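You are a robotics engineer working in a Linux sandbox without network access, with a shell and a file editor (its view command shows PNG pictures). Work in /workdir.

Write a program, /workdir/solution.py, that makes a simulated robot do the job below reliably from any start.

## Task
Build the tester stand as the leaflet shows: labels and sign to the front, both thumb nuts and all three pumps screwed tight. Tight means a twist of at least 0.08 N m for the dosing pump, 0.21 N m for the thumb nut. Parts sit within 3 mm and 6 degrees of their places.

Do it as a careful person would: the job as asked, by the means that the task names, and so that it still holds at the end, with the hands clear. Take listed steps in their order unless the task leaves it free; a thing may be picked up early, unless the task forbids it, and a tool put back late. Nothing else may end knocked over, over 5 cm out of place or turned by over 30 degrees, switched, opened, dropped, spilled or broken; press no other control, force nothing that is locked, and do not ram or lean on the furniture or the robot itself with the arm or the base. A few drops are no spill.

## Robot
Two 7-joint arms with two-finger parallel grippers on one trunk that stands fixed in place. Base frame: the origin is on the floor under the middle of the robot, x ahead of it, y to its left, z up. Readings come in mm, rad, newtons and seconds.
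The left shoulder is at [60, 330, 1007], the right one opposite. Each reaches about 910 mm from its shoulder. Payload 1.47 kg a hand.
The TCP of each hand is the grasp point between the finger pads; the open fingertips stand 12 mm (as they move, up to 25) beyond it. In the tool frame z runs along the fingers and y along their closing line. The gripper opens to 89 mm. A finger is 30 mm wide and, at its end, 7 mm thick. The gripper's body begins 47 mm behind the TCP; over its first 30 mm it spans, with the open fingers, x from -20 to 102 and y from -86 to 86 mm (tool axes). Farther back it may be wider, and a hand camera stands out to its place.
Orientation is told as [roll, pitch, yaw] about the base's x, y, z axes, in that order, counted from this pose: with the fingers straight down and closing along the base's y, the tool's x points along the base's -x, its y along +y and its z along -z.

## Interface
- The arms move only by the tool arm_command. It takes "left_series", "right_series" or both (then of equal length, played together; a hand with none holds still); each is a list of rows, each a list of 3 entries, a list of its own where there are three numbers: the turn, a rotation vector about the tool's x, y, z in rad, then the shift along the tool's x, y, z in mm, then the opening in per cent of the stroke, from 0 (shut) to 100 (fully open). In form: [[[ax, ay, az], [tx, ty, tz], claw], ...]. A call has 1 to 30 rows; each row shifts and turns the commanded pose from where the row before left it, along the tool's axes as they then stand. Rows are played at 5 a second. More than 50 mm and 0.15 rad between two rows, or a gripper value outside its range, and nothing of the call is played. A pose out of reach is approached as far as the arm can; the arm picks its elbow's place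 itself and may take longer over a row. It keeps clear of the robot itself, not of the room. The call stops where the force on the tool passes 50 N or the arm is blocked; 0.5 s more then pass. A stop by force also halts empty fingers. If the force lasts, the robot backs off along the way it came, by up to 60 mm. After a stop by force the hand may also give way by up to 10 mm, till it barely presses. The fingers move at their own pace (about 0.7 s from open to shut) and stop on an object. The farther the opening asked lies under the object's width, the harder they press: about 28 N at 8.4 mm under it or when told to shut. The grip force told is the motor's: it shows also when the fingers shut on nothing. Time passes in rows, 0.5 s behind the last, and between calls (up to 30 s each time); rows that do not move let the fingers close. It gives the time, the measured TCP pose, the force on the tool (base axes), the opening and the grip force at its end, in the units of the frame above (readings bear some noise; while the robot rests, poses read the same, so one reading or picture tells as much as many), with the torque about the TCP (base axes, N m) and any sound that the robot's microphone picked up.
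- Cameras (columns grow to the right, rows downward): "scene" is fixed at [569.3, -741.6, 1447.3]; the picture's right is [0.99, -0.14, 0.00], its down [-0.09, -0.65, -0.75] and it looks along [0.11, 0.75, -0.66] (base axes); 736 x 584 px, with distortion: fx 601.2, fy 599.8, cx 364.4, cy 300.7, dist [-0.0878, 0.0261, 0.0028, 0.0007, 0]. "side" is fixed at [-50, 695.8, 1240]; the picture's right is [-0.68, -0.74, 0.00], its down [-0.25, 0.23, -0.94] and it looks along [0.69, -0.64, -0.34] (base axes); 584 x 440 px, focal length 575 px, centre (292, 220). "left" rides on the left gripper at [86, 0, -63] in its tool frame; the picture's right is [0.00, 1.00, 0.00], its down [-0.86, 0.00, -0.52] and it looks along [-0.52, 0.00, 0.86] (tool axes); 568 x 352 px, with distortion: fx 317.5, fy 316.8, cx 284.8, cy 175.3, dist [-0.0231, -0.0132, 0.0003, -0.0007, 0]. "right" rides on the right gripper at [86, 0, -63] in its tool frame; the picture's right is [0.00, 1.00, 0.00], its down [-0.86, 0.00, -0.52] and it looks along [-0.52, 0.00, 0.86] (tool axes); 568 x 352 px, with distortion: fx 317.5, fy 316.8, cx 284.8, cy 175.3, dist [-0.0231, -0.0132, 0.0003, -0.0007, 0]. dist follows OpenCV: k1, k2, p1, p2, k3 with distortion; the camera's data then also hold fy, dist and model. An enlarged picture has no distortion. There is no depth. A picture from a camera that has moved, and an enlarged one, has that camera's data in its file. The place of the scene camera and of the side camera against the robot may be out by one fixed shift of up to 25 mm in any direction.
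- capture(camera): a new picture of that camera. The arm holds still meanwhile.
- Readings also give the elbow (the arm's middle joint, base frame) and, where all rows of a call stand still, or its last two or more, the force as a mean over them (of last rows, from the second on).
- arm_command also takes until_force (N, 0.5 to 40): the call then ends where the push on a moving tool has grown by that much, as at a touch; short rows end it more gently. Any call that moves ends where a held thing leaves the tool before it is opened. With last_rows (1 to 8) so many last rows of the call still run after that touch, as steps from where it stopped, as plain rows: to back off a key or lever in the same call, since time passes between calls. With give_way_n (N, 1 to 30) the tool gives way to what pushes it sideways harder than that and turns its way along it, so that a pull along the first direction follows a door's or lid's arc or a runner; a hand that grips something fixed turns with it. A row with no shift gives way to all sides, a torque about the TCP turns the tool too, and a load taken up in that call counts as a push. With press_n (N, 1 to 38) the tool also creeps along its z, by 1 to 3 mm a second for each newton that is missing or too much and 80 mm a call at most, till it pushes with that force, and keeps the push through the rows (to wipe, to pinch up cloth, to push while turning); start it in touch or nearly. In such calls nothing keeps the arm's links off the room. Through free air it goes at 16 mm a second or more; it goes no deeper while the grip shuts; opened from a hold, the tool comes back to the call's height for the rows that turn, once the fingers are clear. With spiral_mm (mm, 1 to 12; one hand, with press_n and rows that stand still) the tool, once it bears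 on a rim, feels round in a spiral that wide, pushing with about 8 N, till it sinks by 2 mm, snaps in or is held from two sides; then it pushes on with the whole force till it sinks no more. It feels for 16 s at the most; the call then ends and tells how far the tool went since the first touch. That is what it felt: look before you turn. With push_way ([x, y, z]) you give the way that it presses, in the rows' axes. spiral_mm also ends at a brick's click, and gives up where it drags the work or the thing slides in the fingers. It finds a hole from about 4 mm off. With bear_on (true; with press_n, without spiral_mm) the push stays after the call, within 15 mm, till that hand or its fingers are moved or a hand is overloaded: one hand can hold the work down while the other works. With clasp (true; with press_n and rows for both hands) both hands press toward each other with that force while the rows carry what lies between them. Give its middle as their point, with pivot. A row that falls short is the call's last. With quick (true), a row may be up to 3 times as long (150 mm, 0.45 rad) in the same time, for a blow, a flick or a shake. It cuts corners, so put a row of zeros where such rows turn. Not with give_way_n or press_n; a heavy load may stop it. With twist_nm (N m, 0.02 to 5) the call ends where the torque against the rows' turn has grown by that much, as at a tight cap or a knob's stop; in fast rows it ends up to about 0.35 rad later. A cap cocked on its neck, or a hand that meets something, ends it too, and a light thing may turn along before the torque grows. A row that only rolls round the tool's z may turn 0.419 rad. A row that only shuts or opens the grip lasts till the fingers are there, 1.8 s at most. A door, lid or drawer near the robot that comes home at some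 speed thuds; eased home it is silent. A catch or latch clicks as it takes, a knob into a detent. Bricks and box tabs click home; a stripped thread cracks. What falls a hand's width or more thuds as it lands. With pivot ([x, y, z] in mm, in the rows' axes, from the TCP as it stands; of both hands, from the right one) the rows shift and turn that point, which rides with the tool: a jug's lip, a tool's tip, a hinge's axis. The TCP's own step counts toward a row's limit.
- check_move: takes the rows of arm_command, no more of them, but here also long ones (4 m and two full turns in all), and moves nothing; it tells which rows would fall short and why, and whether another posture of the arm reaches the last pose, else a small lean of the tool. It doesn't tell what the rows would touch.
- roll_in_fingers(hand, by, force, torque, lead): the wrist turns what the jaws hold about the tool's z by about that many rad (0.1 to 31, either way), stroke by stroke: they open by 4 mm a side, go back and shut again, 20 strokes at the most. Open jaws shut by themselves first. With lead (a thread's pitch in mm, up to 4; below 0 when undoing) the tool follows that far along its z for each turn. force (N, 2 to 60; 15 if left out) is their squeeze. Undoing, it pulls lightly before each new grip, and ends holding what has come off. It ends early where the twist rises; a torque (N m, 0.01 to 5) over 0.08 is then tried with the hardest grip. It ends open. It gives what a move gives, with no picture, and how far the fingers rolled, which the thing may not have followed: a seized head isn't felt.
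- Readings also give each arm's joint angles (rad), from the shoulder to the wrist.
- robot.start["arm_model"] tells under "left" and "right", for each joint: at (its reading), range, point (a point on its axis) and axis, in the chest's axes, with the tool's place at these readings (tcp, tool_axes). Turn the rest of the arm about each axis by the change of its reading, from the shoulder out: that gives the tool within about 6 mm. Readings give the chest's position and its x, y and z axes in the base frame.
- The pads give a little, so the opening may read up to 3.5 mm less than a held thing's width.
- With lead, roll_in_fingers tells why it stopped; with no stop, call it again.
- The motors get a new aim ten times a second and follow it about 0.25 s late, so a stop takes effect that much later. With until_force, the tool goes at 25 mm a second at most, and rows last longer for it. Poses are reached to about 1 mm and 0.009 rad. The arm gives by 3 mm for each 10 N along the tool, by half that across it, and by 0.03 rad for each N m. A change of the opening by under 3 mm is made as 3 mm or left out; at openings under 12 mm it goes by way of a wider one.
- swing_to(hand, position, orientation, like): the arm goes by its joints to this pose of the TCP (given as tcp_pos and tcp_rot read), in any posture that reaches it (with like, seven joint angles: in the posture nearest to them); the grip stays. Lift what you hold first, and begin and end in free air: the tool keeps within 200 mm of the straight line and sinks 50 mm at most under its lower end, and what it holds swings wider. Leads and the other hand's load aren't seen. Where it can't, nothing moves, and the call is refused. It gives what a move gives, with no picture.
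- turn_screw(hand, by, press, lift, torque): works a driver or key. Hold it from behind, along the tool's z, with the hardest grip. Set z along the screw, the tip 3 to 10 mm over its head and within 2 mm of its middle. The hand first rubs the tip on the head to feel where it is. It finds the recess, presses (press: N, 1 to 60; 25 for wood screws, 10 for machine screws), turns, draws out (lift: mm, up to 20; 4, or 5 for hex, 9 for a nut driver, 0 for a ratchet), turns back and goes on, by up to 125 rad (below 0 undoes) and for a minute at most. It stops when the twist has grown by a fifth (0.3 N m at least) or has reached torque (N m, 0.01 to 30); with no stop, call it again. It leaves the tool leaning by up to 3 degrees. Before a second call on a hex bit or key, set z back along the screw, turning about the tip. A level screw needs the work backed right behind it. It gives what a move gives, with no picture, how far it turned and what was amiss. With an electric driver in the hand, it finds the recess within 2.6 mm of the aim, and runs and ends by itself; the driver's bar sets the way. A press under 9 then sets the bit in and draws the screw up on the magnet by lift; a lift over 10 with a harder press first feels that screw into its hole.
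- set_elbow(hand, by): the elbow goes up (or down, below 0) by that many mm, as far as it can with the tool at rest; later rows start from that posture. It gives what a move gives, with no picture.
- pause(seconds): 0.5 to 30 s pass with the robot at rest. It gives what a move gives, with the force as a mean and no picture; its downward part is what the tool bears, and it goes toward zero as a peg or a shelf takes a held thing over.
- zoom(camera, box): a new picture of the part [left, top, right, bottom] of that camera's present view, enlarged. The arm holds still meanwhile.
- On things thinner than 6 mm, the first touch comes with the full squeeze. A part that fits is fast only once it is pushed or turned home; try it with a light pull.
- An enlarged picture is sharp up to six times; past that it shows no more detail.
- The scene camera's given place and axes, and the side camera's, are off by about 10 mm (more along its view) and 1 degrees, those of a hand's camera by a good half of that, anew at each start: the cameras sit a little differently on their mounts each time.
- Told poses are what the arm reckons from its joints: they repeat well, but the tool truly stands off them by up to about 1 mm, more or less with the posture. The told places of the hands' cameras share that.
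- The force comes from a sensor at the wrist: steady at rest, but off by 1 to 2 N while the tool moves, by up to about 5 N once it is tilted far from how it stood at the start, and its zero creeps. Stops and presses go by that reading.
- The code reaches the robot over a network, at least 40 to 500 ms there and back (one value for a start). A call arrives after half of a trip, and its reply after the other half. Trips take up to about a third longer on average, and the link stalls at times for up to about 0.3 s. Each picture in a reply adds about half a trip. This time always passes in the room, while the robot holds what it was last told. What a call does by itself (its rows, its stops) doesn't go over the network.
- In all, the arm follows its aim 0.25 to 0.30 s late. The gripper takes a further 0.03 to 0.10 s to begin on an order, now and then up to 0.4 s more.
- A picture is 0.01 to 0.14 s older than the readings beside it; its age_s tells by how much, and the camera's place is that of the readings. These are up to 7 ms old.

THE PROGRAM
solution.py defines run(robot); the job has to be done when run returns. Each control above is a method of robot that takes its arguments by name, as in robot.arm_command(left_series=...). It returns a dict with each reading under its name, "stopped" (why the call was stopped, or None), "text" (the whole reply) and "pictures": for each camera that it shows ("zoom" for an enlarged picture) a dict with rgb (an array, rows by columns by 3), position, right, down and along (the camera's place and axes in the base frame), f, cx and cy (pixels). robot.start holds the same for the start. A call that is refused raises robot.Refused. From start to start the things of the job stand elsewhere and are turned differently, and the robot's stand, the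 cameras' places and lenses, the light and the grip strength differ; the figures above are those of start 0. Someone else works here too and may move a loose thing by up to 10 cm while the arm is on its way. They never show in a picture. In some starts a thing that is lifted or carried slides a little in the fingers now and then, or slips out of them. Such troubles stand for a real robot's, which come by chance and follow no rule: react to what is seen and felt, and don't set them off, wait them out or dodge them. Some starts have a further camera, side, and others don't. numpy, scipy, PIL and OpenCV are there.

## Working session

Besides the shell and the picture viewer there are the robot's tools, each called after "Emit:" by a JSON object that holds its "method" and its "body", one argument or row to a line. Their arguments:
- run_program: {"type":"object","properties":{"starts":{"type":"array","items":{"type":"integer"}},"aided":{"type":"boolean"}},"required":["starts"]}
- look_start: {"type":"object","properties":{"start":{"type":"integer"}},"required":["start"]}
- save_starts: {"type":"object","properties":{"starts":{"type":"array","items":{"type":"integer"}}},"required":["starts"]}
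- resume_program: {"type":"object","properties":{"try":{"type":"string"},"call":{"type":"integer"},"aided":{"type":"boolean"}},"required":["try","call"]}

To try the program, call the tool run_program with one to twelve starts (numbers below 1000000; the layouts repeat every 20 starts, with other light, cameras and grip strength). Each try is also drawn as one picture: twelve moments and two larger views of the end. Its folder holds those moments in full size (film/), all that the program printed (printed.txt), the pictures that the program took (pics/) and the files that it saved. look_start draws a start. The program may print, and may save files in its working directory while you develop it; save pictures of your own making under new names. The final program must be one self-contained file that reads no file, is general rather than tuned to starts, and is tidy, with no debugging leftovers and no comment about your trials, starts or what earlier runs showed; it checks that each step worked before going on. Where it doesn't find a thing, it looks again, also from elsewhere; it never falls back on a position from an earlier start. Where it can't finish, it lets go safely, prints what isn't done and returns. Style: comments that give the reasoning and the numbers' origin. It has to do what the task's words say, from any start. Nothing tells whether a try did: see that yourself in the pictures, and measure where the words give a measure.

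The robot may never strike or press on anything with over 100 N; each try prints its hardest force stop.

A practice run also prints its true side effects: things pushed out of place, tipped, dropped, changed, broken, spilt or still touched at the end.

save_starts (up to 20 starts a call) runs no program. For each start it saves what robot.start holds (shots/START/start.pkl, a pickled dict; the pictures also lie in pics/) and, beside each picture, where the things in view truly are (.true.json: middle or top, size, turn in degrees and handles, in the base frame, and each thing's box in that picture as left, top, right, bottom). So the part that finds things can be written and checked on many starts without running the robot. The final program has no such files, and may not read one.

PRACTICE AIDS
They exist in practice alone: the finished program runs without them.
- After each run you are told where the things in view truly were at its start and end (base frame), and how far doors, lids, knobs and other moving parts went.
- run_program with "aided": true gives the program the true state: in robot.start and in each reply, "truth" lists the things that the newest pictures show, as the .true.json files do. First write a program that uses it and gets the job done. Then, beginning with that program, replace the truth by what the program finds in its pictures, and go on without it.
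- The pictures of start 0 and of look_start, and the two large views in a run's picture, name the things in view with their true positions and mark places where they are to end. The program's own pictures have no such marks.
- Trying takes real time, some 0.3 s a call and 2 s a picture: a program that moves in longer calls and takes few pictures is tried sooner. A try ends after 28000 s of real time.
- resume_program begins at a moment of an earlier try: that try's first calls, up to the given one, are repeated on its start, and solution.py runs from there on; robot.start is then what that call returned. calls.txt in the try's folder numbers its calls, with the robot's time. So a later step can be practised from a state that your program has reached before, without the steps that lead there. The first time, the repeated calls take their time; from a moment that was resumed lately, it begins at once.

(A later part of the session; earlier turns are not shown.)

Emit:
{"method": "run_program", "body": {
  "starts": [212,213,214,215,216,217,218,219,200,201,202,203]
}}

```text
start 212: the program ran to its end; ended at 550 s after 207 calls; force stops 0; side effects: none; picture: runs/073_start212/film.png
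truly, at the start (base frame, mm): tester bottle middle [564.0, 304.0, 792.0], turned -64.0 degrees; tester bottle middle [574.0, 433.0, 792.0], turned -112.0 degrees; tester bottle middle [596.0, 191.0, 792.0], turned -102.0 degrees; locking plate middle [685.0, 330.0, 758.0], turned -90.0 degrees; drip tray middle [681.0, -312.0, 749.0], turned -92.0 degrees; tester sign middle [770.0, 290.0, 841.0], turned -90.0 degrees; dosing pump middle [748.0, -230.0, 812.0], turned -90.0 degrees; dosing pump middle [748.0, -300.0, 812.0], turned -90.0 degrees; dosing pump middle [748.0, -370.0, 812.0], turned -90.0 degrees; thumb nut middle [565.0, -232.0, 748.0], turned -117.0 degrees; thumb nut middle [524.0, -281.0, 748.0], turned -88.0 degrees; tester stand base middle [700.0, 0.0, 801.0], turned -90.0 degrees
truly, at the end (base frame, mm): tester bottle middle [711.0, 72.0, 806.0], turned -90.0 degrees; tester bottle middle [710.0, 0.0, 806.0], turned -90.0 degrees; tester bottle middle [710.0, -73.0, 806.0], turned -90.0 degrees; locking plate middle [711.0, -1.0, 839.0], turned -90.0 degrees; drip tray middle [660.0, -1.0, 763.0], turned -90.0 degrees; tester sign middle [772.0, 290.0, 841.0], turned -90.0 degrees; dosing pump middle [748.0, -230.0, 812.0], turned -90.0 degrees; dosing pump middle [748.0, -300.0, 812.0], turned -90.0 degrees; dosing pump middle [748.0, -370.0, 812.0], turned -90.0 degrees; thumb nut middle [710.0, 126.0, 858.0], turned -114.0 degrees; thumb nut middle [710.0, -127.0, 858.0], turned 36.0 degrees
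[111] HARNESS drop at [610. 335. 830.]
[123] found locking plate (664.2, 332.1, 754.9; yaw 1.3, tilt 0.2) [ 0. -0.  1.]
[155] HARNESS drop at [ 692. -142.  917.]
[169] found thumb nut (590.7, -135.0, 739.6; yaw -13.7, tilt 0.0) [ 0. -0.  1.]
[205] The stand is built.
calls 207 shots 43 wall 756

start 213: the program ran to its end; ended at 2940 s after 872 calls; force stops 0; side effects: none; picture: runs/073_start213/film.png
truly, at the start (base frame, mm): tester bottle middle [556.0, 307.0, 792.0], turned -67.0 degrees; tester bottle middle [563.0, 403.0, 792.0], turned -116.0 degrees; tester bottle middle [558.0, 123.0, 792.0], turned -114.0 degrees; locking plate middle [685.0, 330.0, 758.0], turned -90.0 degrees; drip tray middle [652.0, -301.0, 749.0], turned -88.0 degrees; tester sign middle [770.0, 290.0, 841.0], turned -90.0 degrees; dosing pump middle [748.0, -230.0, 812.0], turned -90.0 degrees; dosing pump middle [748.0, -300.0, 812.0], turned -90.0 degrees; dosing pump middle [748.0, -370.0, 812.0], turned -90.0 degrees; thumb nut middle [576.0, -226.0, 748.0], turned -114.0 degrees; thumb nut middle [531.0, -307.0, 748.0], turned -97.0 degrees; tester stand base middle [700.0, 0.0, 801.0], turned -90.0 degrees
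truly, at the end (base frame, mm): tester bottle middle [556.0, 307.0, 792.0], turned -67.0 degrees; tester bottle middle [563.0, 403.0, 792.0], turned -116.0 degrees; tester bottle middle [558.0, 123.0, 792.0], turned -114.0 degrees; locking plate middle [685.0, 330.0, 758.0], turned -90.0 degrees; drip tray middle [644.0, -357.0, 758.0], turned -79.0 degrees; tester sign middle [770.0, 290.0, 841.0], turned -90.0 degrees; dosing pump middle [748.0, -230.0, 812.0], turned -90.0 degrees; dosing pump middle [748.0, -300.0, 812.0], turned -90.0 degrees; dosing pump middle [748.0, -370.0, 812.0], turned -90.0 degrees; thumb nut middle [576.0, -226.0, 748.0], turned -114.0 degrees; thumb nut middle [531.0, -307.0, 748.0], turned -97.0 degrees
lt 89.9) [ 1.   0.1 -0. ]
[440] found drip tray (631.1, -358.8, 757.1; yaw -172.2, tilt 89.8) [ 1.   0.1 -0. ]
[458] found drip tray (675.3, -313.4, 757.2; yaw -171.7, tilt 89.7) [-1.  -0.1  0. ]
[476] found drip tray (635.1, -358.0, 757.5; yaw -171.8, tilt 89.9) [1.  0.1 0. ]
[494] found drip tray (661.8, -316.7, 757.5; yaw 8.8, tilt 89.9) [ 1.   0.2 -0. ]
[500] trouble: the drip tray does not get any nearer to its place
[514] found drip tray (638.4, -359.4, 757.2; yaw 8.8, tilt 90.0) [1.  0.2 0. ]
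[532] found drip tray (670.7, -310.7, 757.4; yaw -170.8, tilt 89.8) [-1.  -0.2  0. ]
[550] found drip tray (640.1, -359.8, 757.0; yaw 9.0, tilt 89.8) [ 1.   0.2 -0. ]
[568] found drip tray (653.2, -312.5, 757.3; yaw 9.4, tilt 89.9) [ 1.   0.2 -0. ]
[586] found drip tray (659.0, -357.6, 757.3; yaw -170.9, tilt 89.9) [-1.  -0.2  0. ]
[592] trouble: the drip tray does not get any nearer to its place
[606] found drip tray (654.4, -313.5, 757.0; yaw 9.4, tilt 89.8) [ 1.   0.2 -0. ]
[624] found drip tray (642.0, -361.5, 757.3; yaw 9.2, tilt 89.9) [ 1.   0.2 -0. ]
[642] found drip tray (672.9, -312.1, 757.2; yaw -170.8, tilt 89.9) [-1.  -0.2  0. ]
[660] found drip tray (631.2, -358.4, 757.4; yaw 9.2, tilt 90.0) [ 1.   0.2 -0. ]
[678] found drip tray (675.7, -314.4, 757.3; yaw -170.6, tilt 89.9) [-1.  -0.2  0. ]
[684] trouble: the drip tray does not get any nearer to its place
[698] found drip tray (653.3, -357.4, 757.3; yaw -170.6, tilt 89.8) [-1.  -0.2  0. ]
[716] found drip tray (678.9, -314.3, 757.4; yaw -170.2, tilt 89.8) [-1.  -0.2  0. ]
[734] found drip tray (655.5, -357.4, 757.4; yaw -170.2, tilt 89.9) [-1.  -0.2  0. ]
[752] found drip tray (651.3, -314.5, 757.2; yaw 10.3, tilt 89.9) [ 1.   0.2 -0. ]
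[770] found drip tray (640.1, -361.7, 757.3; yaw 10.2, tilt 89.9) [ 1.   0.2 -0. ]
[776] trouble: the drip tray does not get any nearer to its place
[790] found drip tray (653.9, -316.7, 757.3; yaw 10.4, tilt 89.9) [ 1.   0.2 -0. ]
[808] found drip tray (642.1, -363.6, 757.3; yaw -169.8, tilt 89.9) [ 1.   0.2 -0. ]
[826] found drip tray (672.9, -312.8, 757.2; yaw -169.5, tilt 89.7) [-1.  -0.2  0. ]
[844] found drip tray (650.1, -354.8, 757.4; yaw -169.6, tilt 89.8) [-1.  -0.2  0. ]
[862] found drip tray (676.0, -314.0, 757.0; yaw -169.8, tilt 89.8) [-1.  -0.2  0. ]
[868] trouble: the drip tray does not get any nearer to its place
[870] Given up: the drip tray could not be fitted. Not done: drip tray, orange bottle, yellow bottle, gree
calls 872 shots 238 wall 3333

start 214: the program ran to its end; ended at 806 s after 313 calls; force stops 0; side effects: none; picture: runs/073_start214/film.png
truly, at the start (base frame, mm): tester bottle middle [592.0, 315.0, 792.0], turned -90.0 degrees; tester bottle middle [554.0, 395.0, 792.0], turned -131.0 degrees; tester bottle middle [561.0, 223.0, 792.0], turned -71.0 degrees; locking plate middle [685.0, 330.0, 758.0], turned -90.0 degrees; drip tray middle [653.0, -332.0, 749.0], turned -94.0 degrees; tester sign middle [770.0, 290.0, 841.0], turned -90.0 degrees; dosing pump middle [748.0, -230.0, 812.0], turned -90.0 degrees; dosing pump middle [748.0, -300.0, 812.0], turned -90.0 degrees; dosing pump middle [748.0, -370.0, 812.0], turned -90.0 degrees; thumb nut middle [589.0, -239.0, 748.0], turned -58.0 degrees; thumb nut middle [538.0, -299.0, 748.0], turned -91.0 degrees
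truly, at the end (base frame, mm): tester bottle middle [710.0, 72.0, 806.0], turned -90.0 degrees; tester bottle middle [710.0, -1.0, 806.0], turned -90.0 degrees; tester bottle middle [710.0, -72.0, 806.0], turned -90.0 degrees; locking plate middle [710.0, 0.0, 839.0], turned 90.0 degrees; drip tray middle [659.0, 1.0, 763.0], turned -90.0 degrees; tester sign middle [772.0, 290.0, 841.0], turned -90.0 degrees; dosing pump middle [748.0, -230.0, 812.0], turned -90.0 degrees; dosing pump middle [748.0, -300.0, 812.0], turned -90.0 degrees; dosing pump middle [748.0, -370.0, 812.0], turned -90.0 degrees; thumb nut middle [710.0, 126.0, 858.0], turned -113.0 degrees; thumb nut middle [710.0, -126.0, 858.0], turned 68.0 degrees
[95] HARNESS drop at [610. 171. 886.]
[109] found green bottle (614.7, 222.3, 739.8; yaw -21.5, tilt 0.1) [-0. -0.  1.]
[140] HARNESS drop at [610. 305. 831.]
[154] found locking plate (604.3, 328.9, 739.9; yaw 179.8, tilt 0.5) [0. 0. 1.]
[185] HARNESS drop at [ 607. -230.  853.]
[199] found thumb nut (562.9, -295.4, 756.8; yaw -75.5, tilt 0.0) [ 0. -0. -1.]
[225] found thumb nut (565.1, -365.1, 752.9; yaw 46.2, tilt 90.0) [0.7 0.7 0. ]
[256] trouble: the fingers shut to 14.0 mm on the thumb nut
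[270] found thumb nut (624.1, -289.2, 739.5; yaw -38.1, tilt 0.0) [ 0. -0.  1.]
[281] HARNESS drop at [654. 130. 939.]
[294] found thumb nut (520.2, 193.7, 739.9; yaw -55.5, tilt 0.0) [ 0. -0.  1.]
[312] The stand is built.
calls 313 shots 69 wall 1097

start 215: the program ran to its end; ended at 896 s after 346 calls; force stops 0; side effects: none; picture: runs/073_start215/film.png
truly, at the start (base frame, mm): tester bottle middle [586.0, 317.0, 792.0], turned -107.0 degrees; tester bottle middle [552.0, 394.0, 792.0], turned -83.0 degrees; tester bottle middle [563.0, 150.0, 792.0], turned -84.0 degrees; locking plate middle [685.0, 330.0, 758.0], turned -90.0 degrees; drip tray middle [678.0, -286.0, 749.0], turned -92.0 degrees; tester sign middle [770.0, 290.0, 841.0], turned -90.0 degrees; dosing pump middle [748.0, -230.0, 812.0], turned -90.0 degrees; dosing pump middle [748.0, -300.0, 812.0], turned -90.0 degrees; dosing pump middle [748.0, -370.0, 812.0], turned -90.0 degrees; thumb nut middle [532.0, -169.0, 748.0], turned -125.0 degrees; thumb nut middle [598.0, -239.0, 748.0], turned -72.0 degrees; tester stand base middle [700.0, 0.0, 801.0], turned -90.0 degrees
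truly, at the end (base frame, mm): tester bottle middle [710.0, 71.0, 806.0], turned -90.0 degrees; tester bottle middle [711.0, 0.0, 806.0], turned -90.0 degrees; tester bottle middle [710.0, -73.0, 806.0], turned -90.0 degrees; locking plate middle [710.0, 0.0, 839.0], turned -90.0 degrees; drip tray middle [658.0, -1.0, 763.0], turned 90.0 degrees; tester sign middle [772.0, 290.0, 841.0], turned -90.0 degrees; dosing pump middle [748.0, -230.0, 812.0], turned -90.0 degrees; dosing pump middle [748.0, -300.0, 812.0], turned -90.0 degrees; dosing pump middle [748.0, -370.0, 812.0], turned -90.0 degrees; thumb nut middle [550.0, -224.0, 753.0], turned 89.0 degrees; thumb nut middle [710.0, -126.0, 858.0], turned -57.0 degrees; tester stand base middle [700.0, 0.0, 801.0], turned -90.0 degrees
[34] HARNESS drop at [ 609. -287.  822.]
[49] found drip tray (636.1, -284.7, 740.2; yaw 177.1, tilt 0.4) [-0.  0.  1.]
[77] HARNESS drop at [681.   6. 887.]
[92] found orange bottle (652.0, 57.7, 798.5; yaw 2.6, tilt 89.6) [1. 0. 0.]
[119] found orange bottle (550.6, 148.9, 762.3; yaw 90.1, tilt 89.6) [-0.  1.  0.]
[190] HARNESS drop at [610.   4. 882.]
[206] found locking plate (614.0, 0.4, 747.5; yaw -0.0, tilt 17.5) [-0.3 -0.   1. ]
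[225] found locking plate (598.7, 8.2, 740.0; yaw 2.6, tilt 1.8) [0. 0. 1.]
[243] found locking plate (561.6, 31.5, 740.2; yaw 8.3, tilt 0.1) [ 0. -0.  1.]
[272] HARNESS drop at [ 710. -126.  932.]
[287] found thumb nut (543.0, -143.3, 740.7; yaw -42.3, tilt 0.0) [ 0. -0.  1.]
[317] HARNESS drop at [585. -78. 840.]
[332] found thumb nut (517.2, -109.4, 757.7; yaw 168.9, tilt 0.0) [-0.  0. -1.]
[346] Given up: the thumb nut is nowhere to be seen. Not done: thumb nut.
[346] the right hand is not out of the way: the right hand has no clear way
calls 346 shots 74 wall 1266

start 216: the program ran to its end; ended at 2810 s after 830 calls; force stops 0; side effects: none; picture: runs/073_start216/film.png
truly, at the start (base frame, mm): tester bottle middle [578.0, 288.0, 792.0], turned -100.0 degrees; tester bottle middle [595.0, 357.0, 792.0], turned -98.0 degrees; tester bottle middle [583.0, 154.0, 792.0], turned -88.0 degrees; locking plate middle [685.0, 330.0, 758.0], turned -90.0 degrees; drip tray middle [680.0, -269.0, 749.0], turned -89.0 degrees; tester sign middle [770.0, 290.0, 841.0], turned -90.0 degrees; dosing pump middle [748.0, -230.0, 812.0], turned -90.0 degrees; dosing pump middle [748.0, -300.0, 812.0], turned -90.0 degrees; dosing pump middle [748.0, -370.0, 812.0], turned -90.0 degrees; thumb nut middle [541.0, -176.0, 748.0], turned -105.0 degrees; thumb nut middle [581.0, -315.0, 748.0], turned -68.0 degrees; tester stand base middle [700.0, 0.0, 801.0], turned -90.0 degrees
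truly, at the end (base frame, mm): tester bottle middle [578.0, 288.0, 792.0], turned -100.0 degrees; tester bottle middle [595.0, 357.0, 792.0], turned -98.0 degrees; tester bottle middle [583.0, 154.0, 792.0], turned -88.0 degrees; locking plate middle [685.0, 330.0, 758.0], turned -90.0 degrees; drip tray middle [552.0, -59.0, 758.0], turned -104.0 degrees; tester sign middle [770.0, 290.0, 841.0], turned -90.0 degrees; dosing pump middle [748.0, -230.0, 812.0], turned -90.0 degrees; dosing pump middle [748.0, -300.0, 812.0], turned -90.0 degrees; dosing pump middle [748.0, -370.0, 812.0], turned -90.0 degrees; thumb nut middle [541.0, -176.0, 748.0], turned -105.0 degrees; thumb nut middle [581.0, -315.0, 748.0], turned -68.0 degrees
y (541.0, 16.3, 758.4; yaw -3.7, tilt 89.9) [ 1.  -0.1 -0. ]
[403] found drip tray (566.4, -25.3, 758.7; yaw -3.5, tilt 90.0) [ 1.  -0.1  0. ]
[409] trouble: the drip tray does not get any nearer to its place
[423] found drip tray (541.7, 16.1, 758.6; yaw 173.6, tilt 90.0) [ 1.  -0.1 -0. ]
[440] found drip tray (567.5, -27.3, 758.8; yaw -6.1, tilt 89.9) [ 1.  -0.1  0. ]
[458] found drip tray (543.1, 14.1, 758.6; yaw 173.8, tilt 90.0) [ 1.  -0.1  0. ]
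[475] found drip tray (585.5, -32.4, 758.9; yaw 174.0, tilt 89.9) [-1.   0.1  0. ]
[493] found drip tray (544.0, 11.8, 758.6; yaw -7.4, tilt 90.0) [ 1.  -0.1  0. ]
[499] trouble: the drip tray does not get any nearer to its place
[512] found drip tray (575.2, -38.9, 758.8; yaw 172.8, tilt 90.0) [-1.   0.1 -0. ]
[530] found drip tray (563.0, 6.5, 758.6; yaw 172.6, tilt 90.0) [-1.   0.1 -0. ]
[547] found drip tray (576.6, -42.4, 758.6; yaw 172.7, tilt 90.0) [-1.   0.1  0. ]
[565] found drip tray (565.4, 4.4, 758.6; yaw 172.4, tilt 89.9) [-1.   0.1 -0. ]
[582] found drip tray (561.2, -42.1, 758.6; yaw -7.5, tilt 89.9) [ 1.  -0.1  0. ]
[588] trouble: the drip tray does not get any nearer to its place
[602] found drip tray (537.6, 0.2, 758.7; yaw -8.6, tilt 89.9) [ 1.  -0.1  0. ]
[620] found drip tray (561.5, -41.8, 758.7; yaw -8.5, tilt 89.9) [ 1.  -0.1  0. ]
[638] found drip tray (554.9, -3.6, 758.7; yaw 170.6, tilt 89.9) [-1.   0.2 -0. ]
[656] found drip tray (579.4, -46.9, 758.5; yaw 170.8, tilt 89.9) [-1.   0.2 -0. ]
[674] found drip tray (555.2, -7.7, 758.8; yaw -11.6, tilt 89.9) [-1.   0.2 -0. ]
[680] trouble: the drip tray does not get any nearer to its place
[694] found drip tray (580.5, -51.8, 758.7; yaw 168.4, tilt 89.9) [-1.   0.2 -0. ]
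[712] found drip tray (538.3, -6.2, 758.7; yaw -13.2, tilt 89.8) [ 1.  -0.2  0. ]
[730] found drip tray (581.1, -55.0, 758.7; yaw 167.1, tilt 89.9) [-1.   0.2 -0. ]
[748] found drip tray (569.5, -9.3, 758.8; yaw 166.4, tilt 89.9) [-1.   0.2 -0. ]
[766] found drip tray (558.4, -57.5, 758.4; yaw 166.4, tilt 90.0) [-1.   0.2 -0. ]
[772] trouble: the drip tray does not get any nearer to its place
[786] found drip tray (559.1, -9.2, 758.3; yaw -13.7, tilt 89.9) [-1.   0.2 -0. ]
[804] found drip tray (559.4, -59.9, 758.8; yaw -13.9, tilt 89.9) [-1.   0.2 -0. ]
[822] found drip tray (560.0, -10.6, 758.7; yaw -13.8, tilt 89.9) [-1.   0.2 -0. ]
[828] Given up: harness wall time. Not done: drip tray, orange bottle, yellow bottle, green bottle, lockin
calls 830 shots 226 wall 3313

start 217: the program ran to its end; ended at 2492 s after 693 calls; force stops 0; side effects: none; picture: runs/073_start217/film.png
truly, at the start (base frame, mm): tester bottle middle [595.0, 301.0, 792.0], turned -98.0 degrees; tester bottle middle [594.0, 372.0, 792.0], turned -114.0 degrees; tester bottle middle [558.0, 213.0, 792.0], turned -78.0 degrees; locking plate middle [685.0, 330.0, 758.0], turned -90.0 degrees; drip tray middle [620.0, -292.0, 749.0], turned -93.0 degrees; tester sign middle [770.0, 290.0, 841.0], turned -90.0 degrees; dosing pump middle [748.0, -230.0, 812.0], turned -90.0 degrees; dosing pump middle [748.0, -300.0, 812.0], turned -90.0 degrees; dosing pump middle [748.0, -370.0, 812.0], turned -90.0 degrees; thumb nut middle [541.0, -251.0, 748.0], turned -91.0 degrees; thumb nut middle [555.0, -326.0, 748.0], turned -90.0 degrees; tester stand base middle [700.0, 0.0, 801.0], turned -90.0 degrees
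truly, at the end (base frame, mm): tester bottle middle [711.0, 72.0, 806.0], turned -90.0 degrees; tester bottle middle [711.0, -1.0, 806.0], turned -90.0 degrees; tester bottle middle [711.0, -72.0, 806.0], turned -90.0 degrees; locking plate middle [710.0, -1.0, 839.0], turned 90.0 degrees; drip tray middle [658.0, -1.0, 763.0], turned 90.0 degrees; tester sign middle [772.0, 290.0, 841.0], turned -90.0 degrees; dosing pump middle [748.0, -230.0, 812.0], turned -90.0 degrees; dosing pump middle [748.0, -300.0, 812.0], turned -90.0 degrees; dosing pump middle [748.0, -370.0, 812.0], turned -90.0 degrees; thumb nut middle [661.0, 31.0, 771.0], turned -81.0 degrees; thumb nut middle [710.0, -126.0, 858.0], turned -80.0 degrees
72.1; yaw -2.7, tilt 89.9) [ 1. -0. -0.]
[348] found thumb nut (651.6, 24.8, 771.9; yaw -2.0, tilt 90.0) [ 1. -0. -0.]
[362] found thumb nut (652.8, 36.5, 771.9; yaw -2.6, tilt 90.0) [ 1. -0. -0.]
[376] found thumb nut (654.7, 24.0, 771.8; yaw -1.9, tilt 89.9) [ 1. -0. -0.]
[382] trouble: the thumb nut does not get any nearer to its place
[393] found thumb nut (655.0, 36.1, 771.9; yaw -2.8, tilt 90.0) [ 1. -0. -0.]
[407] found thumb nut (657.1, 22.5, 771.4; yaw -1.9, tilt 87.2) [ 1. -0. -0.]
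[421] found thumb nut (675.1, 29.2, 776.7; yaw 169.0, tilt 77.7) [-1.   0.2 -0.2]
[421] trouble: no hand can bring the thumb nut from where it is to its place
[430] found thumb nut (655.3, 32.3, 771.8; yaw 1.3, tilt 89.9) [ 1.  0. -0.]
[445] found thumb nut (677.7, 18.6, 779.9; yaw 178.9, tilt 53.6) [-0.8  0.  -0.6]
[445] trouble: no hand can bring the thumb nut from where it is to its place
[454] found thumb nut (656.0, 20.4, 771.9; yaw 0.6, tilt 89.9) [ 1.  0. -0.]
[468] found thumb nut (657.3, 30.6, 772.2; yaw 1.1, tilt 85.5) [ 1.   0.  -0.1]
[482] found thumb nut (654.0, 23.3, 772.0; yaw -0.3, tilt 90.0) [ 1. -0. -0.]
[496] found thumb nut (655.3, 35.6, 771.8; yaw -1.6, tilt 90.0) [ 1. -0. -0.]
[511] found thumb nut (655.8, 23.7, 771.9; yaw -0.6, tilt 89.9) [ 1. -0. -0.]
[517] trouble: the thumb nut does not get any nearer to its place
[527] found thumb nut (657.0, 34.0, 771.9; yaw -1.9, tilt 87.3) [ 1. -0. -0.]
[541] found thumb nut (654.5, 25.3, 771.9; yaw 0.0, tilt 89.9) [ 1.  0. -0.]
[555] found thumb nut (656.3, 37.2, 771.8; yaw -0.8, tilt 89.9) [ 1. -0. -0.]
[570] found thumb nut (653.1, 30.4, 771.8; yaw -0.8, tilt 89.9) [ 1. -0. -0.]
[584] found thumb nut (654.4, 14.5, 771.7; yaw -0.5, tilt 89.9) [ 1. -0. -0.]
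[590] trouble: the thumb nut does not get any nearer to its place
[600] found thumb nut (655.1, 24.3, 771.8; yaw 0.5, tilt 90.0) [ 1.  0. -0.]
[614] found thumb nut (655.5, 35.1, 771.8; yaw -0.0, tilt 89.9) [ 1. -0. -0.]
[629] found thumb nut (652.1, 27.6, 771.9; yaw 0.5, tilt 90.0) [ 1.  0. -0.]
[643] found thumb nut (653.7, 40.1, 771.8; yaw -0.7, tilt 90.0) [ 1. -0. -0.]
[657] found thumb nut (654.2, 18.5, 771.8; yaw -0.1, tilt 89.9) [ 1. -0. -0.]
[663] trouble: the thumb nut does not get any nearer to its place
[673] found thumb nut (654.8, 28.9, 771.9; yaw -0.5, tilt 90.0) [ 1. -0. -0.]
[685] found thumb nut (656.3, 39.6, 770.9; yaw -0.6, tilt 87.4) [ 1. -0. -0.]
[692] Given up: harness wall time. Not done: thumb nut.
calls 693 shots 143 wall 3320

start 218: the program ran to its end; ended at 935 s after 373 calls; force stops 0; side effects: none; picture: runs/073_start218/film.png
truly, at the start (base frame, mm): tester bottle middle [576.0, 302.0, 792.0], turned -68.0 degrees; tester bottle middle [596.0, 429.0, 792.0], turned -122.0 degrees; tester bottle middle [544.0, 205.0, 792.0], turned -102.0 degrees; locking plate middle [685.0, 330.0, 758.0], turned -90.0 degrees; drip tray middle [676.0, -307.0, 749.0], turned -82.0 degrees; tester sign middle [770.0, 290.0, 841.0], turned -90.0 degrees; dosing pump middle [748.0, -230.0, 812.0], turned -90.0 degrees; dosing pump middle [748.0, -300.0, 812.0], turned -90.0 degrees; dosing pump middle [748.0, -370.0, 812.0], turned -90.0 degrees; thumb nut middle [580.0, -207.0, 748.0], turned -108.0 degrees; thumb nut middle [555.0, -351.0, 748.0], turned -68.0 degrees; tester stand base middle [700.0, 0.0, 801.0], turned -90.0 degrees
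truly, at the end (base frame, mm): tester bottle middle [711.0, 71.0, 806.0], turned -90.0 degrees; tester bottle middle [710.0, -1.0, 806.0], turned -90.0 degrees; tester bottle middle [711.0, -72.0, 806.0], turned -90.0 degrees; locking plate middle [711.0, -1.0, 839.0], turned -90.0 degrees; drip tray middle [659.0, 0.0, 763.0], turned 90.0 degrees; tester sign middle [772.0, 290.0, 841.0], turned -90.0 degrees; dosing pump middle [748.0, -230.0, 812.0], turned -90.0 degrees; dosing pump middle [748.0, -300.0, 812.0], turned -90.0 degrees; dosing pump middle [748.0, -370.0, 812.0], turned -90.0 degrees; thumb nut middle [550.0, -218.0, 753.0], turned 90.0 degrees; thumb nut middle [710.0, -127.0, 858.0], turned -68.0 degrees; tester stand base middle [700.0, 0.0, 801.0], turned -90.0 degrees; leaflet middle [950.0, -56.0, 873.0], turned -88.0 degrees
[33] trouble: the fingers shut to 0.0 mm on the drip tray
[48] found drip tray (625.8, -361.5, 740.8; yaw -172.1, tilt 0.2) [-0. -0.  1.]
[58] HARNESS drop at [ 611. -334.  847.]
[73] found drip tray (605.6, -306.2, 740.6; yaw -140.8, tilt 0.2) [-0.  0.  1.]
[103] HARNESS drop at [672.  32. 887.]
[118] found orange bottle (584.6, 101.0, 762.2; yaw 21.0, tilt 89.7) [-0.9  0.4  0. ]
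[149] HARNESS drop at [620. 307. 875.]
[163] found yellow bottle (582.0, 282.6, 740.8; yaw -13.5, tilt 0.1) [ 0. -0.  1.]
[193] HARNESS drop at [609. 201. 887.]
[207] found green bottle (577.9, 273.5, 762.0; yaw -49.7, tilt 89.9) [-0.6  0.8  0. ]
[233] found green bottle (550.2, 280.6, 740.7; yaw -0.5, tilt 0.1) [-0. -0.  1.]
[264] HARNESS drop at [610. 222. 832.]
[278] found locking plate (611.5, 268.4, 747.5; yaw -0.5, tilt 17.3) [-0.3  0.   1. ]
[297] found locking plate (594.1, 286.4, 740.3; yaw -3.5, tilt 0.5) [0. 0. 1.]
[343] HARNESS drop at [634. -50. 868.]
[359] found thumb nut (570.6, -100.6, 758.3; yaw 145.4, tilt 0.0) [-0.  0. -1.]
[373] Given up: the thumb nut is nowhere to be seen. Not done: thumb nut.
[373] the right hand is not out of the way: the right hand has no clear way
calls 373 shots 83 wall 1300

start 219: the program ran to its end; ended at 1019 s after 332 calls; force stops 0; side effects: ts bottle green on the floor; picture: runs/073_start219/film.png
truly, at the start (base frame, mm): tester bottle middle [609.0, 311.0, 792.0], turned -79.0 degrees; tester bottle middle [599.0, 441.0, 792.0], turned -114.0 degrees; tester bottle middle [590.0, 154.0, 792.0], turned -82.0 degrees; locking plate middle [685.0, 330.0, 758.0], turned -90.0 degrees; drip tray middle [662.0, -338.0, 749.0], turned -93.0 degrees; tester sign middle [770.0, 290.0, 841.0], turned -90.0 degrees; dosing pump middle [748.0, -230.0, 812.0], turned -90.0 degrees; dosing pump middle [748.0, -300.0, 812.0], turned -90.0 degrees; dosing pump middle [748.0, -370.0, 812.0], turned -90.0 degrees; thumb nut middle [558.0, -125.0, 748.0], turned -60.0 degrees; thumb nut middle [575.0, -294.0, 748.0], turned -75.0 degrees; tester stand base middle [700.0, 0.0, 801.0], turned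 -90.0 degrees
truly, at the end (base frame, mm): tester bottle middle [711.0, 72.0, 806.0], turned -90.0 degrees; tester bottle middle [376.0, -1169.0, 22.0], turned -176.0 degrees; tester bottle middle [711.0, -72.0, 806.0], turned -90.0 degrees; locking plate middle [685.0, 330.0, 758.0], turned -90.0 degrees; drip tray middle [659.0, 0.0, 763.0], turned -90.0 degrees; tester sign middle [770.0, 290.0, 841.0], turned -90.0 degrees; dosing pump middle [748.0, -230.0, 812.0], turned -90.0 degrees; dosing pump middle [748.0, -300.0, 812.0], turned -90.0 degrees; dosing pump middle [748.0, -370.0, 812.0], turned -90.0 degrees; thumb nut middle [558.0, -125.0, 748.0], turned -60.0 degrees; thumb nut middle [574.0, -294.0, 748.0], turned -74.0 degrees
[29] trouble: the drip tray is not where it was
[43] found drip tray (662.9, -336.2, 739.8; yaw 176.9, tilt 0.2) [0. 0. 1.]
[53] HARNESS drop at [ 609. -228.  823.]
[68] found drip tray (618.0, -239.0, 739.5; yaw -8.4, tilt 0.1) [-0.  0.  1.]
[96] HARNESS drop at [657.  21. 887.]
[111] found orange bottle (592.6, 92.3, 761.8; yaw 9.1, tilt 89.4) [-1.  -0.2  0. ]
[137] found orange bottle (547.9, 199.9, 739.9; yaw -0.2, tilt 0.1) [ 0. -0.  1.]
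[167] HARNESS drop at [650. 200. 886.]
[181] found yellow bottle (624.9, 241.3, 761.6; yaw -6.3, tilt 89.5) [-1.   0.1  0. ]
[205] found yellow bottle (550.8, 240.9, 740.0; yaw 45.2, tilt 0.3) [-0. -0.  1.]
[233] HARNESS drop at [610.   0. 885.]
[331] Given up: the green bottle is nowhere to be seen. Not done: green bottle, locking plate, thumb nut, 
calls 332 shots 93 wall 1426

start 200: the program ran to its end; ended at 2629 s after 707 calls; force stops 0; side effects: none; picture: runs/073_start200/film.png
truly, at the start (base frame, mm): tester bottle middle [586.0, 307.0, 792.0], turned -70.0 degrees; tester bottle middle [567.0, 406.0, 792.0], turned -103.0 degrees; tester bottle middle [568.0, 216.0, 792.0], turned -81.0 degrees; locking plate middle [685.0, 330.0, 758.0], turned -90.0 degrees; drip tray middle [638.0, -281.0, 749.0], turned -87.0 degrees; tester sign middle [770.0, 290.0, 841.0], turned -90.0 degrees; dosing pump middle [748.0, -230.0, 812.0], turned -90.0 degrees; dosing pump middle [748.0, -300.0, 812.0], turned -90.0 degrees; dosing pump middle [748.0, -370.0, 812.0], turned -90.0 degrees; thumb nut middle [558.0, -235.0, 748.0], turned -74.0 degrees; thumb nut middle [586.0, -297.0, 748.0], turned -90.0 degrees
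truly, at the end (base frame, mm): tester bottle middle [710.0, 71.0, 806.0], turned -90.0 degrees; tester bottle middle [710.0, -1.0, 806.0], turned -90.0 degrees; tester bottle middle [710.0, -72.0, 806.0], turned -90.0 degrees; locking plate middle [710.0, 1.0, 839.0], turned 90.0 degrees; drip tray middle [660.0, 0.0, 763.0], turned -90.0 degrees; tester sign middle [772.0, 290.0, 841.0], turned -90.0 degrees; dosing pump middle [748.0, -230.0, 812.0], turned -90.0 degrees; dosing pump middle [748.0, -300.0, 812.0], turned -90.0 degrees; dosing pump middle [748.0, -370.0, 812.0], turned -90.0 degrees; thumb nut middle [661.0, 0.0, 771.0], turned -89.0 degrees; thumb nut middle [710.0, -126.0, 858.0], turned -96.0 degrees
tilt 89.8) [ 1.  -0.1 -0. ]
[349] trouble: no hand can bring the thumb nut from where it is to its place
[358] found thumb nut (656.0, -23.2, 768.1; yaw -7.9, tilt 88.2) [ 1.  -0.1 -0. ]
[373] found thumb nut (655.4, -13.8, 767.8; yaw -4.9, tilt 89.3) [ 1.  -0.1 -0. ]
[392] found thumb nut (653.0, -3.3, 770.0; yaw -4.9, tilt 90.0) [ 1.  -0.1  0. ]
[410] found thumb nut (653.6, 7.1, 769.8; yaw -3.6, tilt 90.0) [ 1.  -0.1 -0. ]
[425] found thumb nut (656.6, 16.9, 769.2; yaw -2.0, tilt 86.4) [ 1.  -0.   0.1]
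[432] trouble: the thumb nut does not get any nearer to its place
[439] found thumb nut (654.7, 26.3, 770.0; yaw 1.1, tilt 90.0) [1. 0. 0.]
[454] found thumb nut (657.2, 38.4, 768.7; yaw -4.3, tilt 88.7) [ 1.  -0.1  0. ]
[465] found thumb nut (653.8, 29.4, 769.8; yaw -3.7, tilt 90.0) [ 1.  -0.1  0. ]
[475] found thumb nut (654.3, 19.2, 769.9; yaw -4.7, tilt 90.0) [ 1.  -0.1  0. ]
[486] found thumb nut (655.0, 29.9, 770.9; yaw 1.0, tilt 86.7) [ 1.   0.  -0.1]
[493] trouble: the thumb nut does not get any nearer to its place
[503] found thumb nut (652.3, 37.6, 769.6; yaw -1.7, tilt 90.0) [ 1. -0. -0.]
[514] found thumb nut (653.4, 26.0, 769.8; yaw -4.0, tilt 90.0) [ 1.  -0.1  0. ]
[528] found thumb nut (653.3, 36.5, 770.0; yaw -0.5, tilt 90.0) [ 1. -0.  0.]
[539] found thumb nut (655.0, 25.6, 768.5; yaw -3.0, tilt 87.9) [ 1.  -0.1  0. ]
[553] found thumb nut (654.4, 39.3, 769.8; yaw -2.6, tilt 90.0) [ 1. -0.  0.]
[561] trouble: the thumb nut does not get any nearer to its place
[570] found thumb nut (652.7, 29.5, 769.8; yaw -3.4, tilt 90.0) [ 1.  -0.1  0. ]
[581] found thumb nut (652.9, 19.6, 769.9; yaw -3.4, tilt 90.0) [ 1.  -0.1  0. ]
[595] found thumb nut (652.5, 31.5, 769.9; yaw -0.5, tilt 90.0) [ 1. -0. -0.]
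[612] found thumb nut (652.5, 10.3, 769.9; yaw 0.5, tilt 90.0) [1. 0. 0.]
[624] found thumb nut (653.7, 19.3, 770.1; yaw 0.3, tilt 90.0) [1. 0. 0.]
[631] trouble: the thumb nut does not get any nearer to its place
[638] found thumb nut (654.8, 29.1, 770.5; yaw 1.1, tilt 87.7) [ 1.  0. -0.]
[653] found thumb nut (650.4, 38.8, 769.7; yaw -0.7, tilt 90.0) [ 1. -0. -0.]
[668] found thumb nut (651.5, 28.6, 769.8; yaw -4.4, tilt 90.0) [ 1.  -0.1 -0. ]
[683] found thumb nut (651.3, 38.7, 769.9; yaw 0.3, tilt 90.0) [ 1.  0. -0.]
[697] found thumb nut (652.2, -13.0, 769.9; yaw -2.3, tilt 90.0) [ 1. -0.  0.]
[704] trouble: the thumb nut does not get any nearer to its place
[706] Given up: harness wall time. Not done: thumb nut.
calls 707 shots 146 wall 3344

start 201: the program ran to its end; ended at 698 s after 270 calls; force stops 0; side effects: none; picture: runs/073_start201/film.png
truly, at the start (base frame, mm): tester bottle middle [608.0, 303.0, 792.0], turned -88.0 degrees; tester bottle middle [572.0, 406.0, 792.0], turned -137.0 degrees; tester bottle middle [577.0, 151.0, 792.0], turned -111.0 degrees; locking plate middle [685.0, 330.0, 758.0], turned -90.0 degrees; drip tray middle [664.0, -268.0, 749.0], turned -91.0 degrees; tester sign middle [770.0, 290.0, 841.0], turned -90.0 degrees; dosing pump middle [748.0, -230.0, 812.0], turned -90.0 degrees; dosing pump middle [748.0, -300.0, 812.0], turned -90.0 degrees; dosing pump middle [748.0, -370.0, 812.0], turned -90.0 degrees; thumb nut middle [583.0, -94.0, 748.0], turned -74.0 degrees; thumb nut middle [550.0, -201.0, 748.0], turned -91.0 degrees
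truly, at the end (base frame, mm): tester bottle middle [710.0, 71.0, 806.0], turned -90.0 degrees; tester bottle middle [710.0, -1.0, 806.0], turned -90.0 degrees; tester bottle middle [710.0, -72.0, 806.0], turned -90.0 degrees; locking plate middle [711.0, 0.0, 839.0], turned -90.0 degrees; drip tray middle [659.0, 1.0, 763.0], turned -90.0 degrees; tester sign middle [772.0, 290.0, 841.0], turned -90.0 degrees; dosing pump middle [748.0, -230.0, 812.0], turned -90.0 degrees; dosing pump middle [748.0, -300.0, 812.0], turned -90.0 degrees; dosing pump middle [748.0, -370.0, 812.0], turned -90.0 degrees; thumb nut middle [710.0, 126.0, 858.0], turned -22.0 degrees; thumb nut middle [710.0, -126.0, 858.0], turned -90.0 degrees
[41] HARNESS drop at [ 610. -238.  822.]
[55] found drip tray (665.1, -267.7, 740.4; yaw -1.6, tilt 0.2) [-0.  0.  1.]
[82] HARNESS drop at [709. -79. 887.]
[89] found orange bottle (741.3, -18.7, 819.3; yaw 46.4, tilt 52.1) [ 0.8  0.2 -0.6]
[92] trouble: the orange bottle is not where it was
[102] found orange bottle (693.1, -16.5, 776.5; yaw -6.5, tilt 0.3) [0. 0. 1.]
[172] HARNESS drop at [610. 224. 832.]
[186] found locking plate (603.6, 262.7, 740.2; yaw -4.7, tilt 0.5) [ 0. -0.  1.]
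[235] HARNESS drop at [610. 125. 931.]
[249] found thumb nut (606.4, 124.6, 740.6; yaw -70.1, tilt 0.0) [ 0. -0.  1.]
[269] The stand is built.
calls 270 shots 58 wall 982

start 202: the program ran to its end; ended at 644 s after 289 calls; force stops 0; side effects: none; picture: runs/073_start202/film.png
truly, at the start (base frame, mm): tester bottle middle [580.0, 296.0, 792.0], turned -68.0 degrees; tester bottle middle [542.0, 411.0, 792.0], turned -118.0 degrees; tester bottle middle [553.0, 110.0, 792.0], turned -99.0 degrees; locking plate middle [685.0, 330.0, 758.0], turned -90.0 degrees; drip tray middle [615.0, -262.0, 749.0], turned -104.0 degrees; tester sign middle [770.0, 290.0, 841.0], turned -90.0 degrees; dosing pump middle [748.0, -230.0, 812.0], turned -90.0 degrees; dosing pump middle [748.0, -300.0, 812.0], turned -90.0 degrees; dosing pump middle [748.0, -370.0, 812.0], turned -90.0 degrees; thumb nut middle [542.0, -121.0, 748.0], turned -97.0 degrees; thumb nut middle [535.0, -291.0, 748.0], turned -105.0 degrees
truly, at the end (base frame, mm): tester bottle middle [710.0, 71.0, 806.0], turned -90.0 degrees; tester bottle middle [710.0, -1.0, 806.0], turned -90.0 degrees; tester bottle middle [710.0, -72.0, 806.0], turned -90.0 degrees; locking plate middle [711.0, 0.0, 839.0], turned 90.0 degrees; drip tray middle [659.0, 0.0, 763.0], turned 90.0 degrees; tester sign middle [772.0, 290.0, 841.0], turned -90.0 degrees; dosing pump middle [748.0, -230.0, 812.0], turned -90.0 degrees; dosing pump middle [748.0, -300.0, 812.0], turned -90.0 degrees; dosing pump middle [748.0, -370.0, 812.0], turned -90.0 degrees; thumb nut middle [709.0, 126.0, 858.0], turned -91.0 degrees; thumb nut middle [710.0, -127.0, 858.0], turned -130.0 degrees
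[37] HARNESS drop at [628. -56. 822.]
[51] found drip tray (618.7, -142.3, 748.4; yaw -174.4, tilt 24.0) [-0.4 -0.   0.9]
[78] trouble: the drip tray is not in its seat
[166] HARNESS drop at [610. 307. 833.]
[180] found locking plate (604.7, 329.6, 740.4; yaw 179.9, tilt 0.5) [0. 0. 1.]
[209] HARNESS drop at [ 673. -160.  906.]
[221] found thumb nut (651.5, -182.2, 740.9; yaw 2.4, tilt 0.1) [0. 0. 1.]
[253] HARNESS drop at [617. -10. 859.]
[268] found thumb nut (593.2, -45.7, 740.8; yaw -5.7, tilt 0.0) [ 0. -0.  1.]
[288] The stand is built.
calls 289 shots 60 wall 913

start 203: the program ran to its end; ended at 1097 s after 420 calls; force stops 0; side effects: none; picture: runs/073_start203/film.png
truly, at the start (base frame, mm): tester bottle middle [586.0, 312.0, 792.0], turned -93.0 degrees; tester bottle middle [540.0, 410.0, 792.0], turned -113.0 degrees; tester bottle middle [560.0, 209.0, 792.0], turned -81.0 degrees; locking plate middle [685.0, 330.0, 758.0], turned -90.0 degrees; drip tray middle [611.0, -264.0, 749.0], turned -87.0 degrees; tester sign middle [770.0, 290.0, 841.0], turned -90.0 degrees; dosing pump middle [748.0, -230.0, 812.0], turned -90.0 degrees; dosing pump middle [748.0, -300.0, 812.0], turned -90.0 degrees; dosing pump middle [748.0, -370.0, 812.0], turned -90.0 degrees; thumb nut middle [548.0, -218.0, 748.0], turned -116.0 degrees; thumb nut middle [543.0, -270.0, 748.0], turned -105.0 degrees
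truly, at the end (base frame, mm): tester bottle middle [709.0, 71.0, 806.0], turned -90.0 degrees; tester bottle middle [709.0, -1.0, 806.0], turned -90.0 degrees; tester bottle middle [710.0, -72.0, 806.0], turned -89.0 degrees; locking plate middle [710.0, -1.0, 839.0], turned 90.0 degrees; drip tray middle [658.0, -1.0, 763.0], turned 90.0 degrees; tester sign middle [772.0, 290.0, 841.0], turned -90.0 degrees; dosing pump middle [748.0, -230.0, 812.0], turned -90.0 degrees; dosing pump middle [748.0, -300.0, 812.0], turned -90.0 degrees; dosing pump middle [748.0, -370.0, 812.0], turned -90.0 degrees; thumb nut middle [709.0, 126.0, 858.0], turned -112.0 degrees; thumb nut middle [710.0, -126.0, 858.0], turned -105.0 degrees
[37] HARNESS drop at [ 597. -207.  822.]
[51] found drip tray (598.3, -261.3, 739.9; yaw -170.4, tilt 0.2) [-0.  0.  1.]
[82] HARNESS drop at [679.  33. 886.]
[95] found orange bottle (577.1, 175.0, 762.1; yaw -121.5, tilt 89.5) [0.5 0.9 0. ]
[125] found orange bottle (551.0, 253.9, 761.9; yaw 89.6, tilt 89.6) [-0. -1.  0.]
[150] found orange bottle (550.4, 200.3, 740.5; yaw -0.2, tilt 0.2) [ 0. -0.  1.]
[201] HARNESS drop at [609.  -0. 885.]
[216] found green bottle (573.6, 21.2, 762.0; yaw 26.1, tilt 89.6) [-0.9 -0.4  0. ]
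[238] found green bottle (549.1, 200.0, 740.8; yaw -0.1, tilt 0.2) [ 0. -0.  1.]
[246] trouble: the left hand stopped: stopped in row 10 (left hand): the held thing left the tool; the com
[260] found green bottle (589.6, 146.3, 761.9; yaw 5.7, tilt 89.6) [-1.  -0.1  0. ]
[284] found green bottle (550.2, 200.0, 740.3; yaw -0.2, tilt 0.0) [ 0. -0.  1.]
[296] trouble: the green bottle has slid in the fingers
[321] HARNESS drop at [611.   5. 910.]
[336] found locking plate (613.4, -6.6, 747.5; yaw 0.0, tilt 17.8) [-0.3  0.   1. ]
[356] found locking plate (588.2, 0.5, 740.2; yaw -175.7, tilt 0.6) [0. 0. 1.]
[418] The stand is built.
calls 420 shots 94 wall 1568
```

```bash
cd /workdir; dev/T 073_start215 331 350; tail -5 runs/073_start215/trace.txt | cut -c1-200; grep " r n=" runs/073_start215/trace.txt | tail -6 | sed 's/F\[.*w=/w=/' | cut -c1-150; echo; dev/T 073_start218 359 375
```

```text
331 l n=19  (547.3, -109.2, 846.8; yaw 169.9, tilt 4.2) F[0.7 0.4 0.6] w=88.8
332 capt l shot 72
   # found thumb nut (517.2, -109.4, 757.7; yaw 168.9, tilt 0.0) [-0.  0. -1.]
   # plan thumb nut right grip (-13.7, 0.0, -11.7; yaw -0.0, tilt 55.0) tool (503.7, -106.8, 769.5; yaw 168.9, tilt 55.0) to (541.5, -220.0, 756.6; yaw -0.0, tilt 90.0) (529.8, -220.0, 770.3
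333 l n=14  (478.4, 400.2, 1022.3; yaw 179.9, tilt 0.4) F[0.6 0.5 0.4] w=88.8
334 r n=9  (502.5, -106.7, 838.5; yaw 169.1, tilt 55.1) F[ 1.3  0.9 -1.1] w=88.8
335 capt r shot 73
336 r n=1  (502.5, -106.8, 838.7; yaw 169.1, tilt 55.1) F[ 1.3  0.9 -1. ] w=38.4
337 r n=2  (502.5, -106.6, 824.4; yaw 169.1, tilt 55.1) F[ 1.3  0.6 -0.9] w=38.4
338 r n=15 {'until_force': 4.0} (502.2, -105.7, 769.6; yaw 168.5, tilt 54.7) F[ 1.1  0.8 -0.8] w=38.4
339 r n=1  (502.2, -105.7, 769.6; yaw 168.5, tilt 54.7) F[ 1.2  0.9 -0.9] w=28.0
340 r n=9 {'until_force': 12.0} (503.3, -105.9, 799.7; yaw 169.1, tilt 55.1) F[ 1.   0.9 -1.6] w=28.0
341 r n=30  (528.5, -219.8, 795.3; yaw -0.0, tilt 34.9) F[ 0.8  0.4 -1.3] w=28.0
342 r n=9 {'until_force': 4.0} (530.1, -219.4, 769.3; yaw -0.0, tilt 34.8) F[ 0.8  0.4 -0.6] w=28.0 STOP row 9 (right hand): touch
343 r n=2  (530.0, -219.6, 771.3; yaw -0.0, tilt 34.8) F[ 0.9  0.5 -1.1] w=28.0
344 r n=5 {'until_force': 4.0} (529.6, -219.0, 769.3; yaw -0.0, tilt 34.8) F[ 0.5  0.6 -0.6] w=28.0 STOP row 4 (right hand): touch
345 r n=1  (529.7, -219.0, 769.2; yaw -0.0, tilt 34.8) F[ 0.6  0.6 -0.7] w=38.7
346 r n=5  (529.1, -219.4, 839.8; yaw -0.0, tilt 34.8) F[ 0.8  0.4 -0.9] w=38.7
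   # ==== LOCATE 8 thumb nut call 346 shot 74
   # PRINT Given up: the thumb nut is nowhere to be seen. Not done: thumb nut.
   # PRINT the right hand is not out of the way: the right hand has no clear way
345 t=894.0 arm_ r n=1  (529.7, -219.0, 769.2; yaw -0.0, tilt 34.8) F[ 0.6  0.6 -0.7] M[-0.07  0.01 -0.07] w=38.7 q[-2.4 -0.4 2.7 2.2 -2.8 0.0 0.0]
346 t=895.9 arm_ r n=5  (529.1, -219.4, 839.8; yaw -0.0, tilt 34.8) F[ 0.8  0.4 -0.9] M[-0.04  0.02 -0.05] w=38.7 q[-2.1 -0.3 2.3 2.2 -2.8 -0.2 -0.1]
   # ==== LOCATE 8 thumb nut call 346 shot 74
   # PRINT Given up: the thumb nut is nowhere to be seen. Not done: thumb nut.
   # PRINT the right hand is not out of the way: the right hand has no clear way
341 t=888.0 arm_ r n=30  (528.5, -219.8, 795.3; yaw -0.0, tilt 34.9) w=28.0 q[-2.3 -0.4 2.6 2.2 -2.8 -0.1 -0.0]
342 t=890.5 arm_ r n=9 {'until_force': 4.0} (530.1, -219.4, 769.3; yaw -0.0, tilt 34.8) w=28.0 q[-2.4 -0.4 2.7 2.2 -2.8 0.0 0.0] STOP stopped in row 9
343 t=891.6 arm_ r n=2  (530.0, -219.6, 771.3; yaw -0.0, tilt 34.8) w=28.0 q[-2.4 -0.4 2.7 2.2 -2.8 0.0 0.0]
344 t=893.0 arm_ r n=5 {'until_force': 4.0} (529.6, -219.0, 769.3; yaw -0.0, tilt 34.8) w=28.0 q[-2.4 -0.4 2.7 2.2 -2.8 0.0 0.0] STOP stopped in row 4
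345 t=894.0 arm_ r n=1  (529.7, -219.0, 769.2; yaw -0.0, tilt 34.8) w=38.7 q[-2.4 -0.4 2.7 2.2 -2.8 0.0 0.0]
346 t=895.9 arm_ r n=5  (529.1, -219.4, 839.8; yaw -0.0, tilt 34.8) w=38.7 q[-2.1 -0.3 2.3 2.2 -2.8 -0.2 -0.1]

359 capt r shot 81
   # found thumb nut (570.6, -100.6, 758.3; yaw 145.4, tilt 0.0) [-0.  0. -1.]
   # plan thumb nut right grip (-13.7, 0.0, -11.7; yaw -0.0, tilt 55.0) tool (559.3, -92.8, 770.0; yaw 145.4, tilt 55.0) to (541.5, -220.0, 756.8; yaw -0.0, tilt 90.0) (529.8, -220.0, 770.5;
360 r n=10  (559.1, -91.2, 838.7; yaw 145.5, tilt 55.2) F[ 1.6 -0.7 -0.7] w=88.5
361 capt r shot 82
362 r n=1  (559.4, -91.3, 839.1; yaw 145.5, tilt 55.2) F[ 1.5 -0.7 -0.7] w=38.8
363 r n=2  (558.8, -91.9, 825.3; yaw 145.5, tilt 55.2) F[ 1.6 -0.8 -0.6] w=38.8
364 r n=15 {'until_force': 4.0} (558.0, -91.0, 768.6; yaw 145.3, tilt 54.7) F[ 1.7 -0.7 -0.6] w=38.8
365 r n=1  (557.9, -91.1, 768.6; yaw 145.4, tilt 54.7) F[ 1.9 -0.5 -0.2] w=25.9
366 r n=9 {'until_force': 12.0} (558.3, -90.3, 799.7; yaw 145.5, tilt 54.6) F[ 1.7 -0.8 -1.5] w=25.9
367 r n=30  (531.6, -214.1, 795.2; yaw -6.9, tilt 32.4) F[ 1.5 -1.3 -1. ] w=25.9
368 r n=2  (530.7, -218.5, 795.1; yaw 0.2, tilt 35.3) F[ 1.4 -0.8 -0.3] w=25.9
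369 r n=9 {'until_force': 4.0} (530.1, -219.4, 769.8; yaw -0.3, tilt 35.2) F[ 1.7 -0.9 -0.3] w=25.9 STOP row 9 (right hand): touch
370 r n=2  (530.5, -219.4, 771.7; yaw -0.3, tilt 35.3) F[ 1.6 -1.  -0.2] w=25.9
371 r n=5 {'until_force': 4.0} (530.4, -219.3, 769.7; yaw -0.3, tilt 35.3) F[ 1.  -1.2  0.9] w=25.9 STOP row 4 (right hand): touch
372 r n=1  (530.5, -219.3, 769.7; yaw -0.3, tilt 35.3) F[ 1.6 -1.2  0.2] w=38.1
373 r n=5  (530.0, -219.6, 839.9; yaw -0.3, tilt 35.3) F[ 1.5 -1.1  0.3] w=38.1
   # ==== LOCATE 9 thumb nut call 373 shot 83
   # PRINT Given up: the thumb nut is nowhere to be seen. Not done: thumb nut.
   # PRINT the right hand is not out of the way: the right hand has no clear way
```

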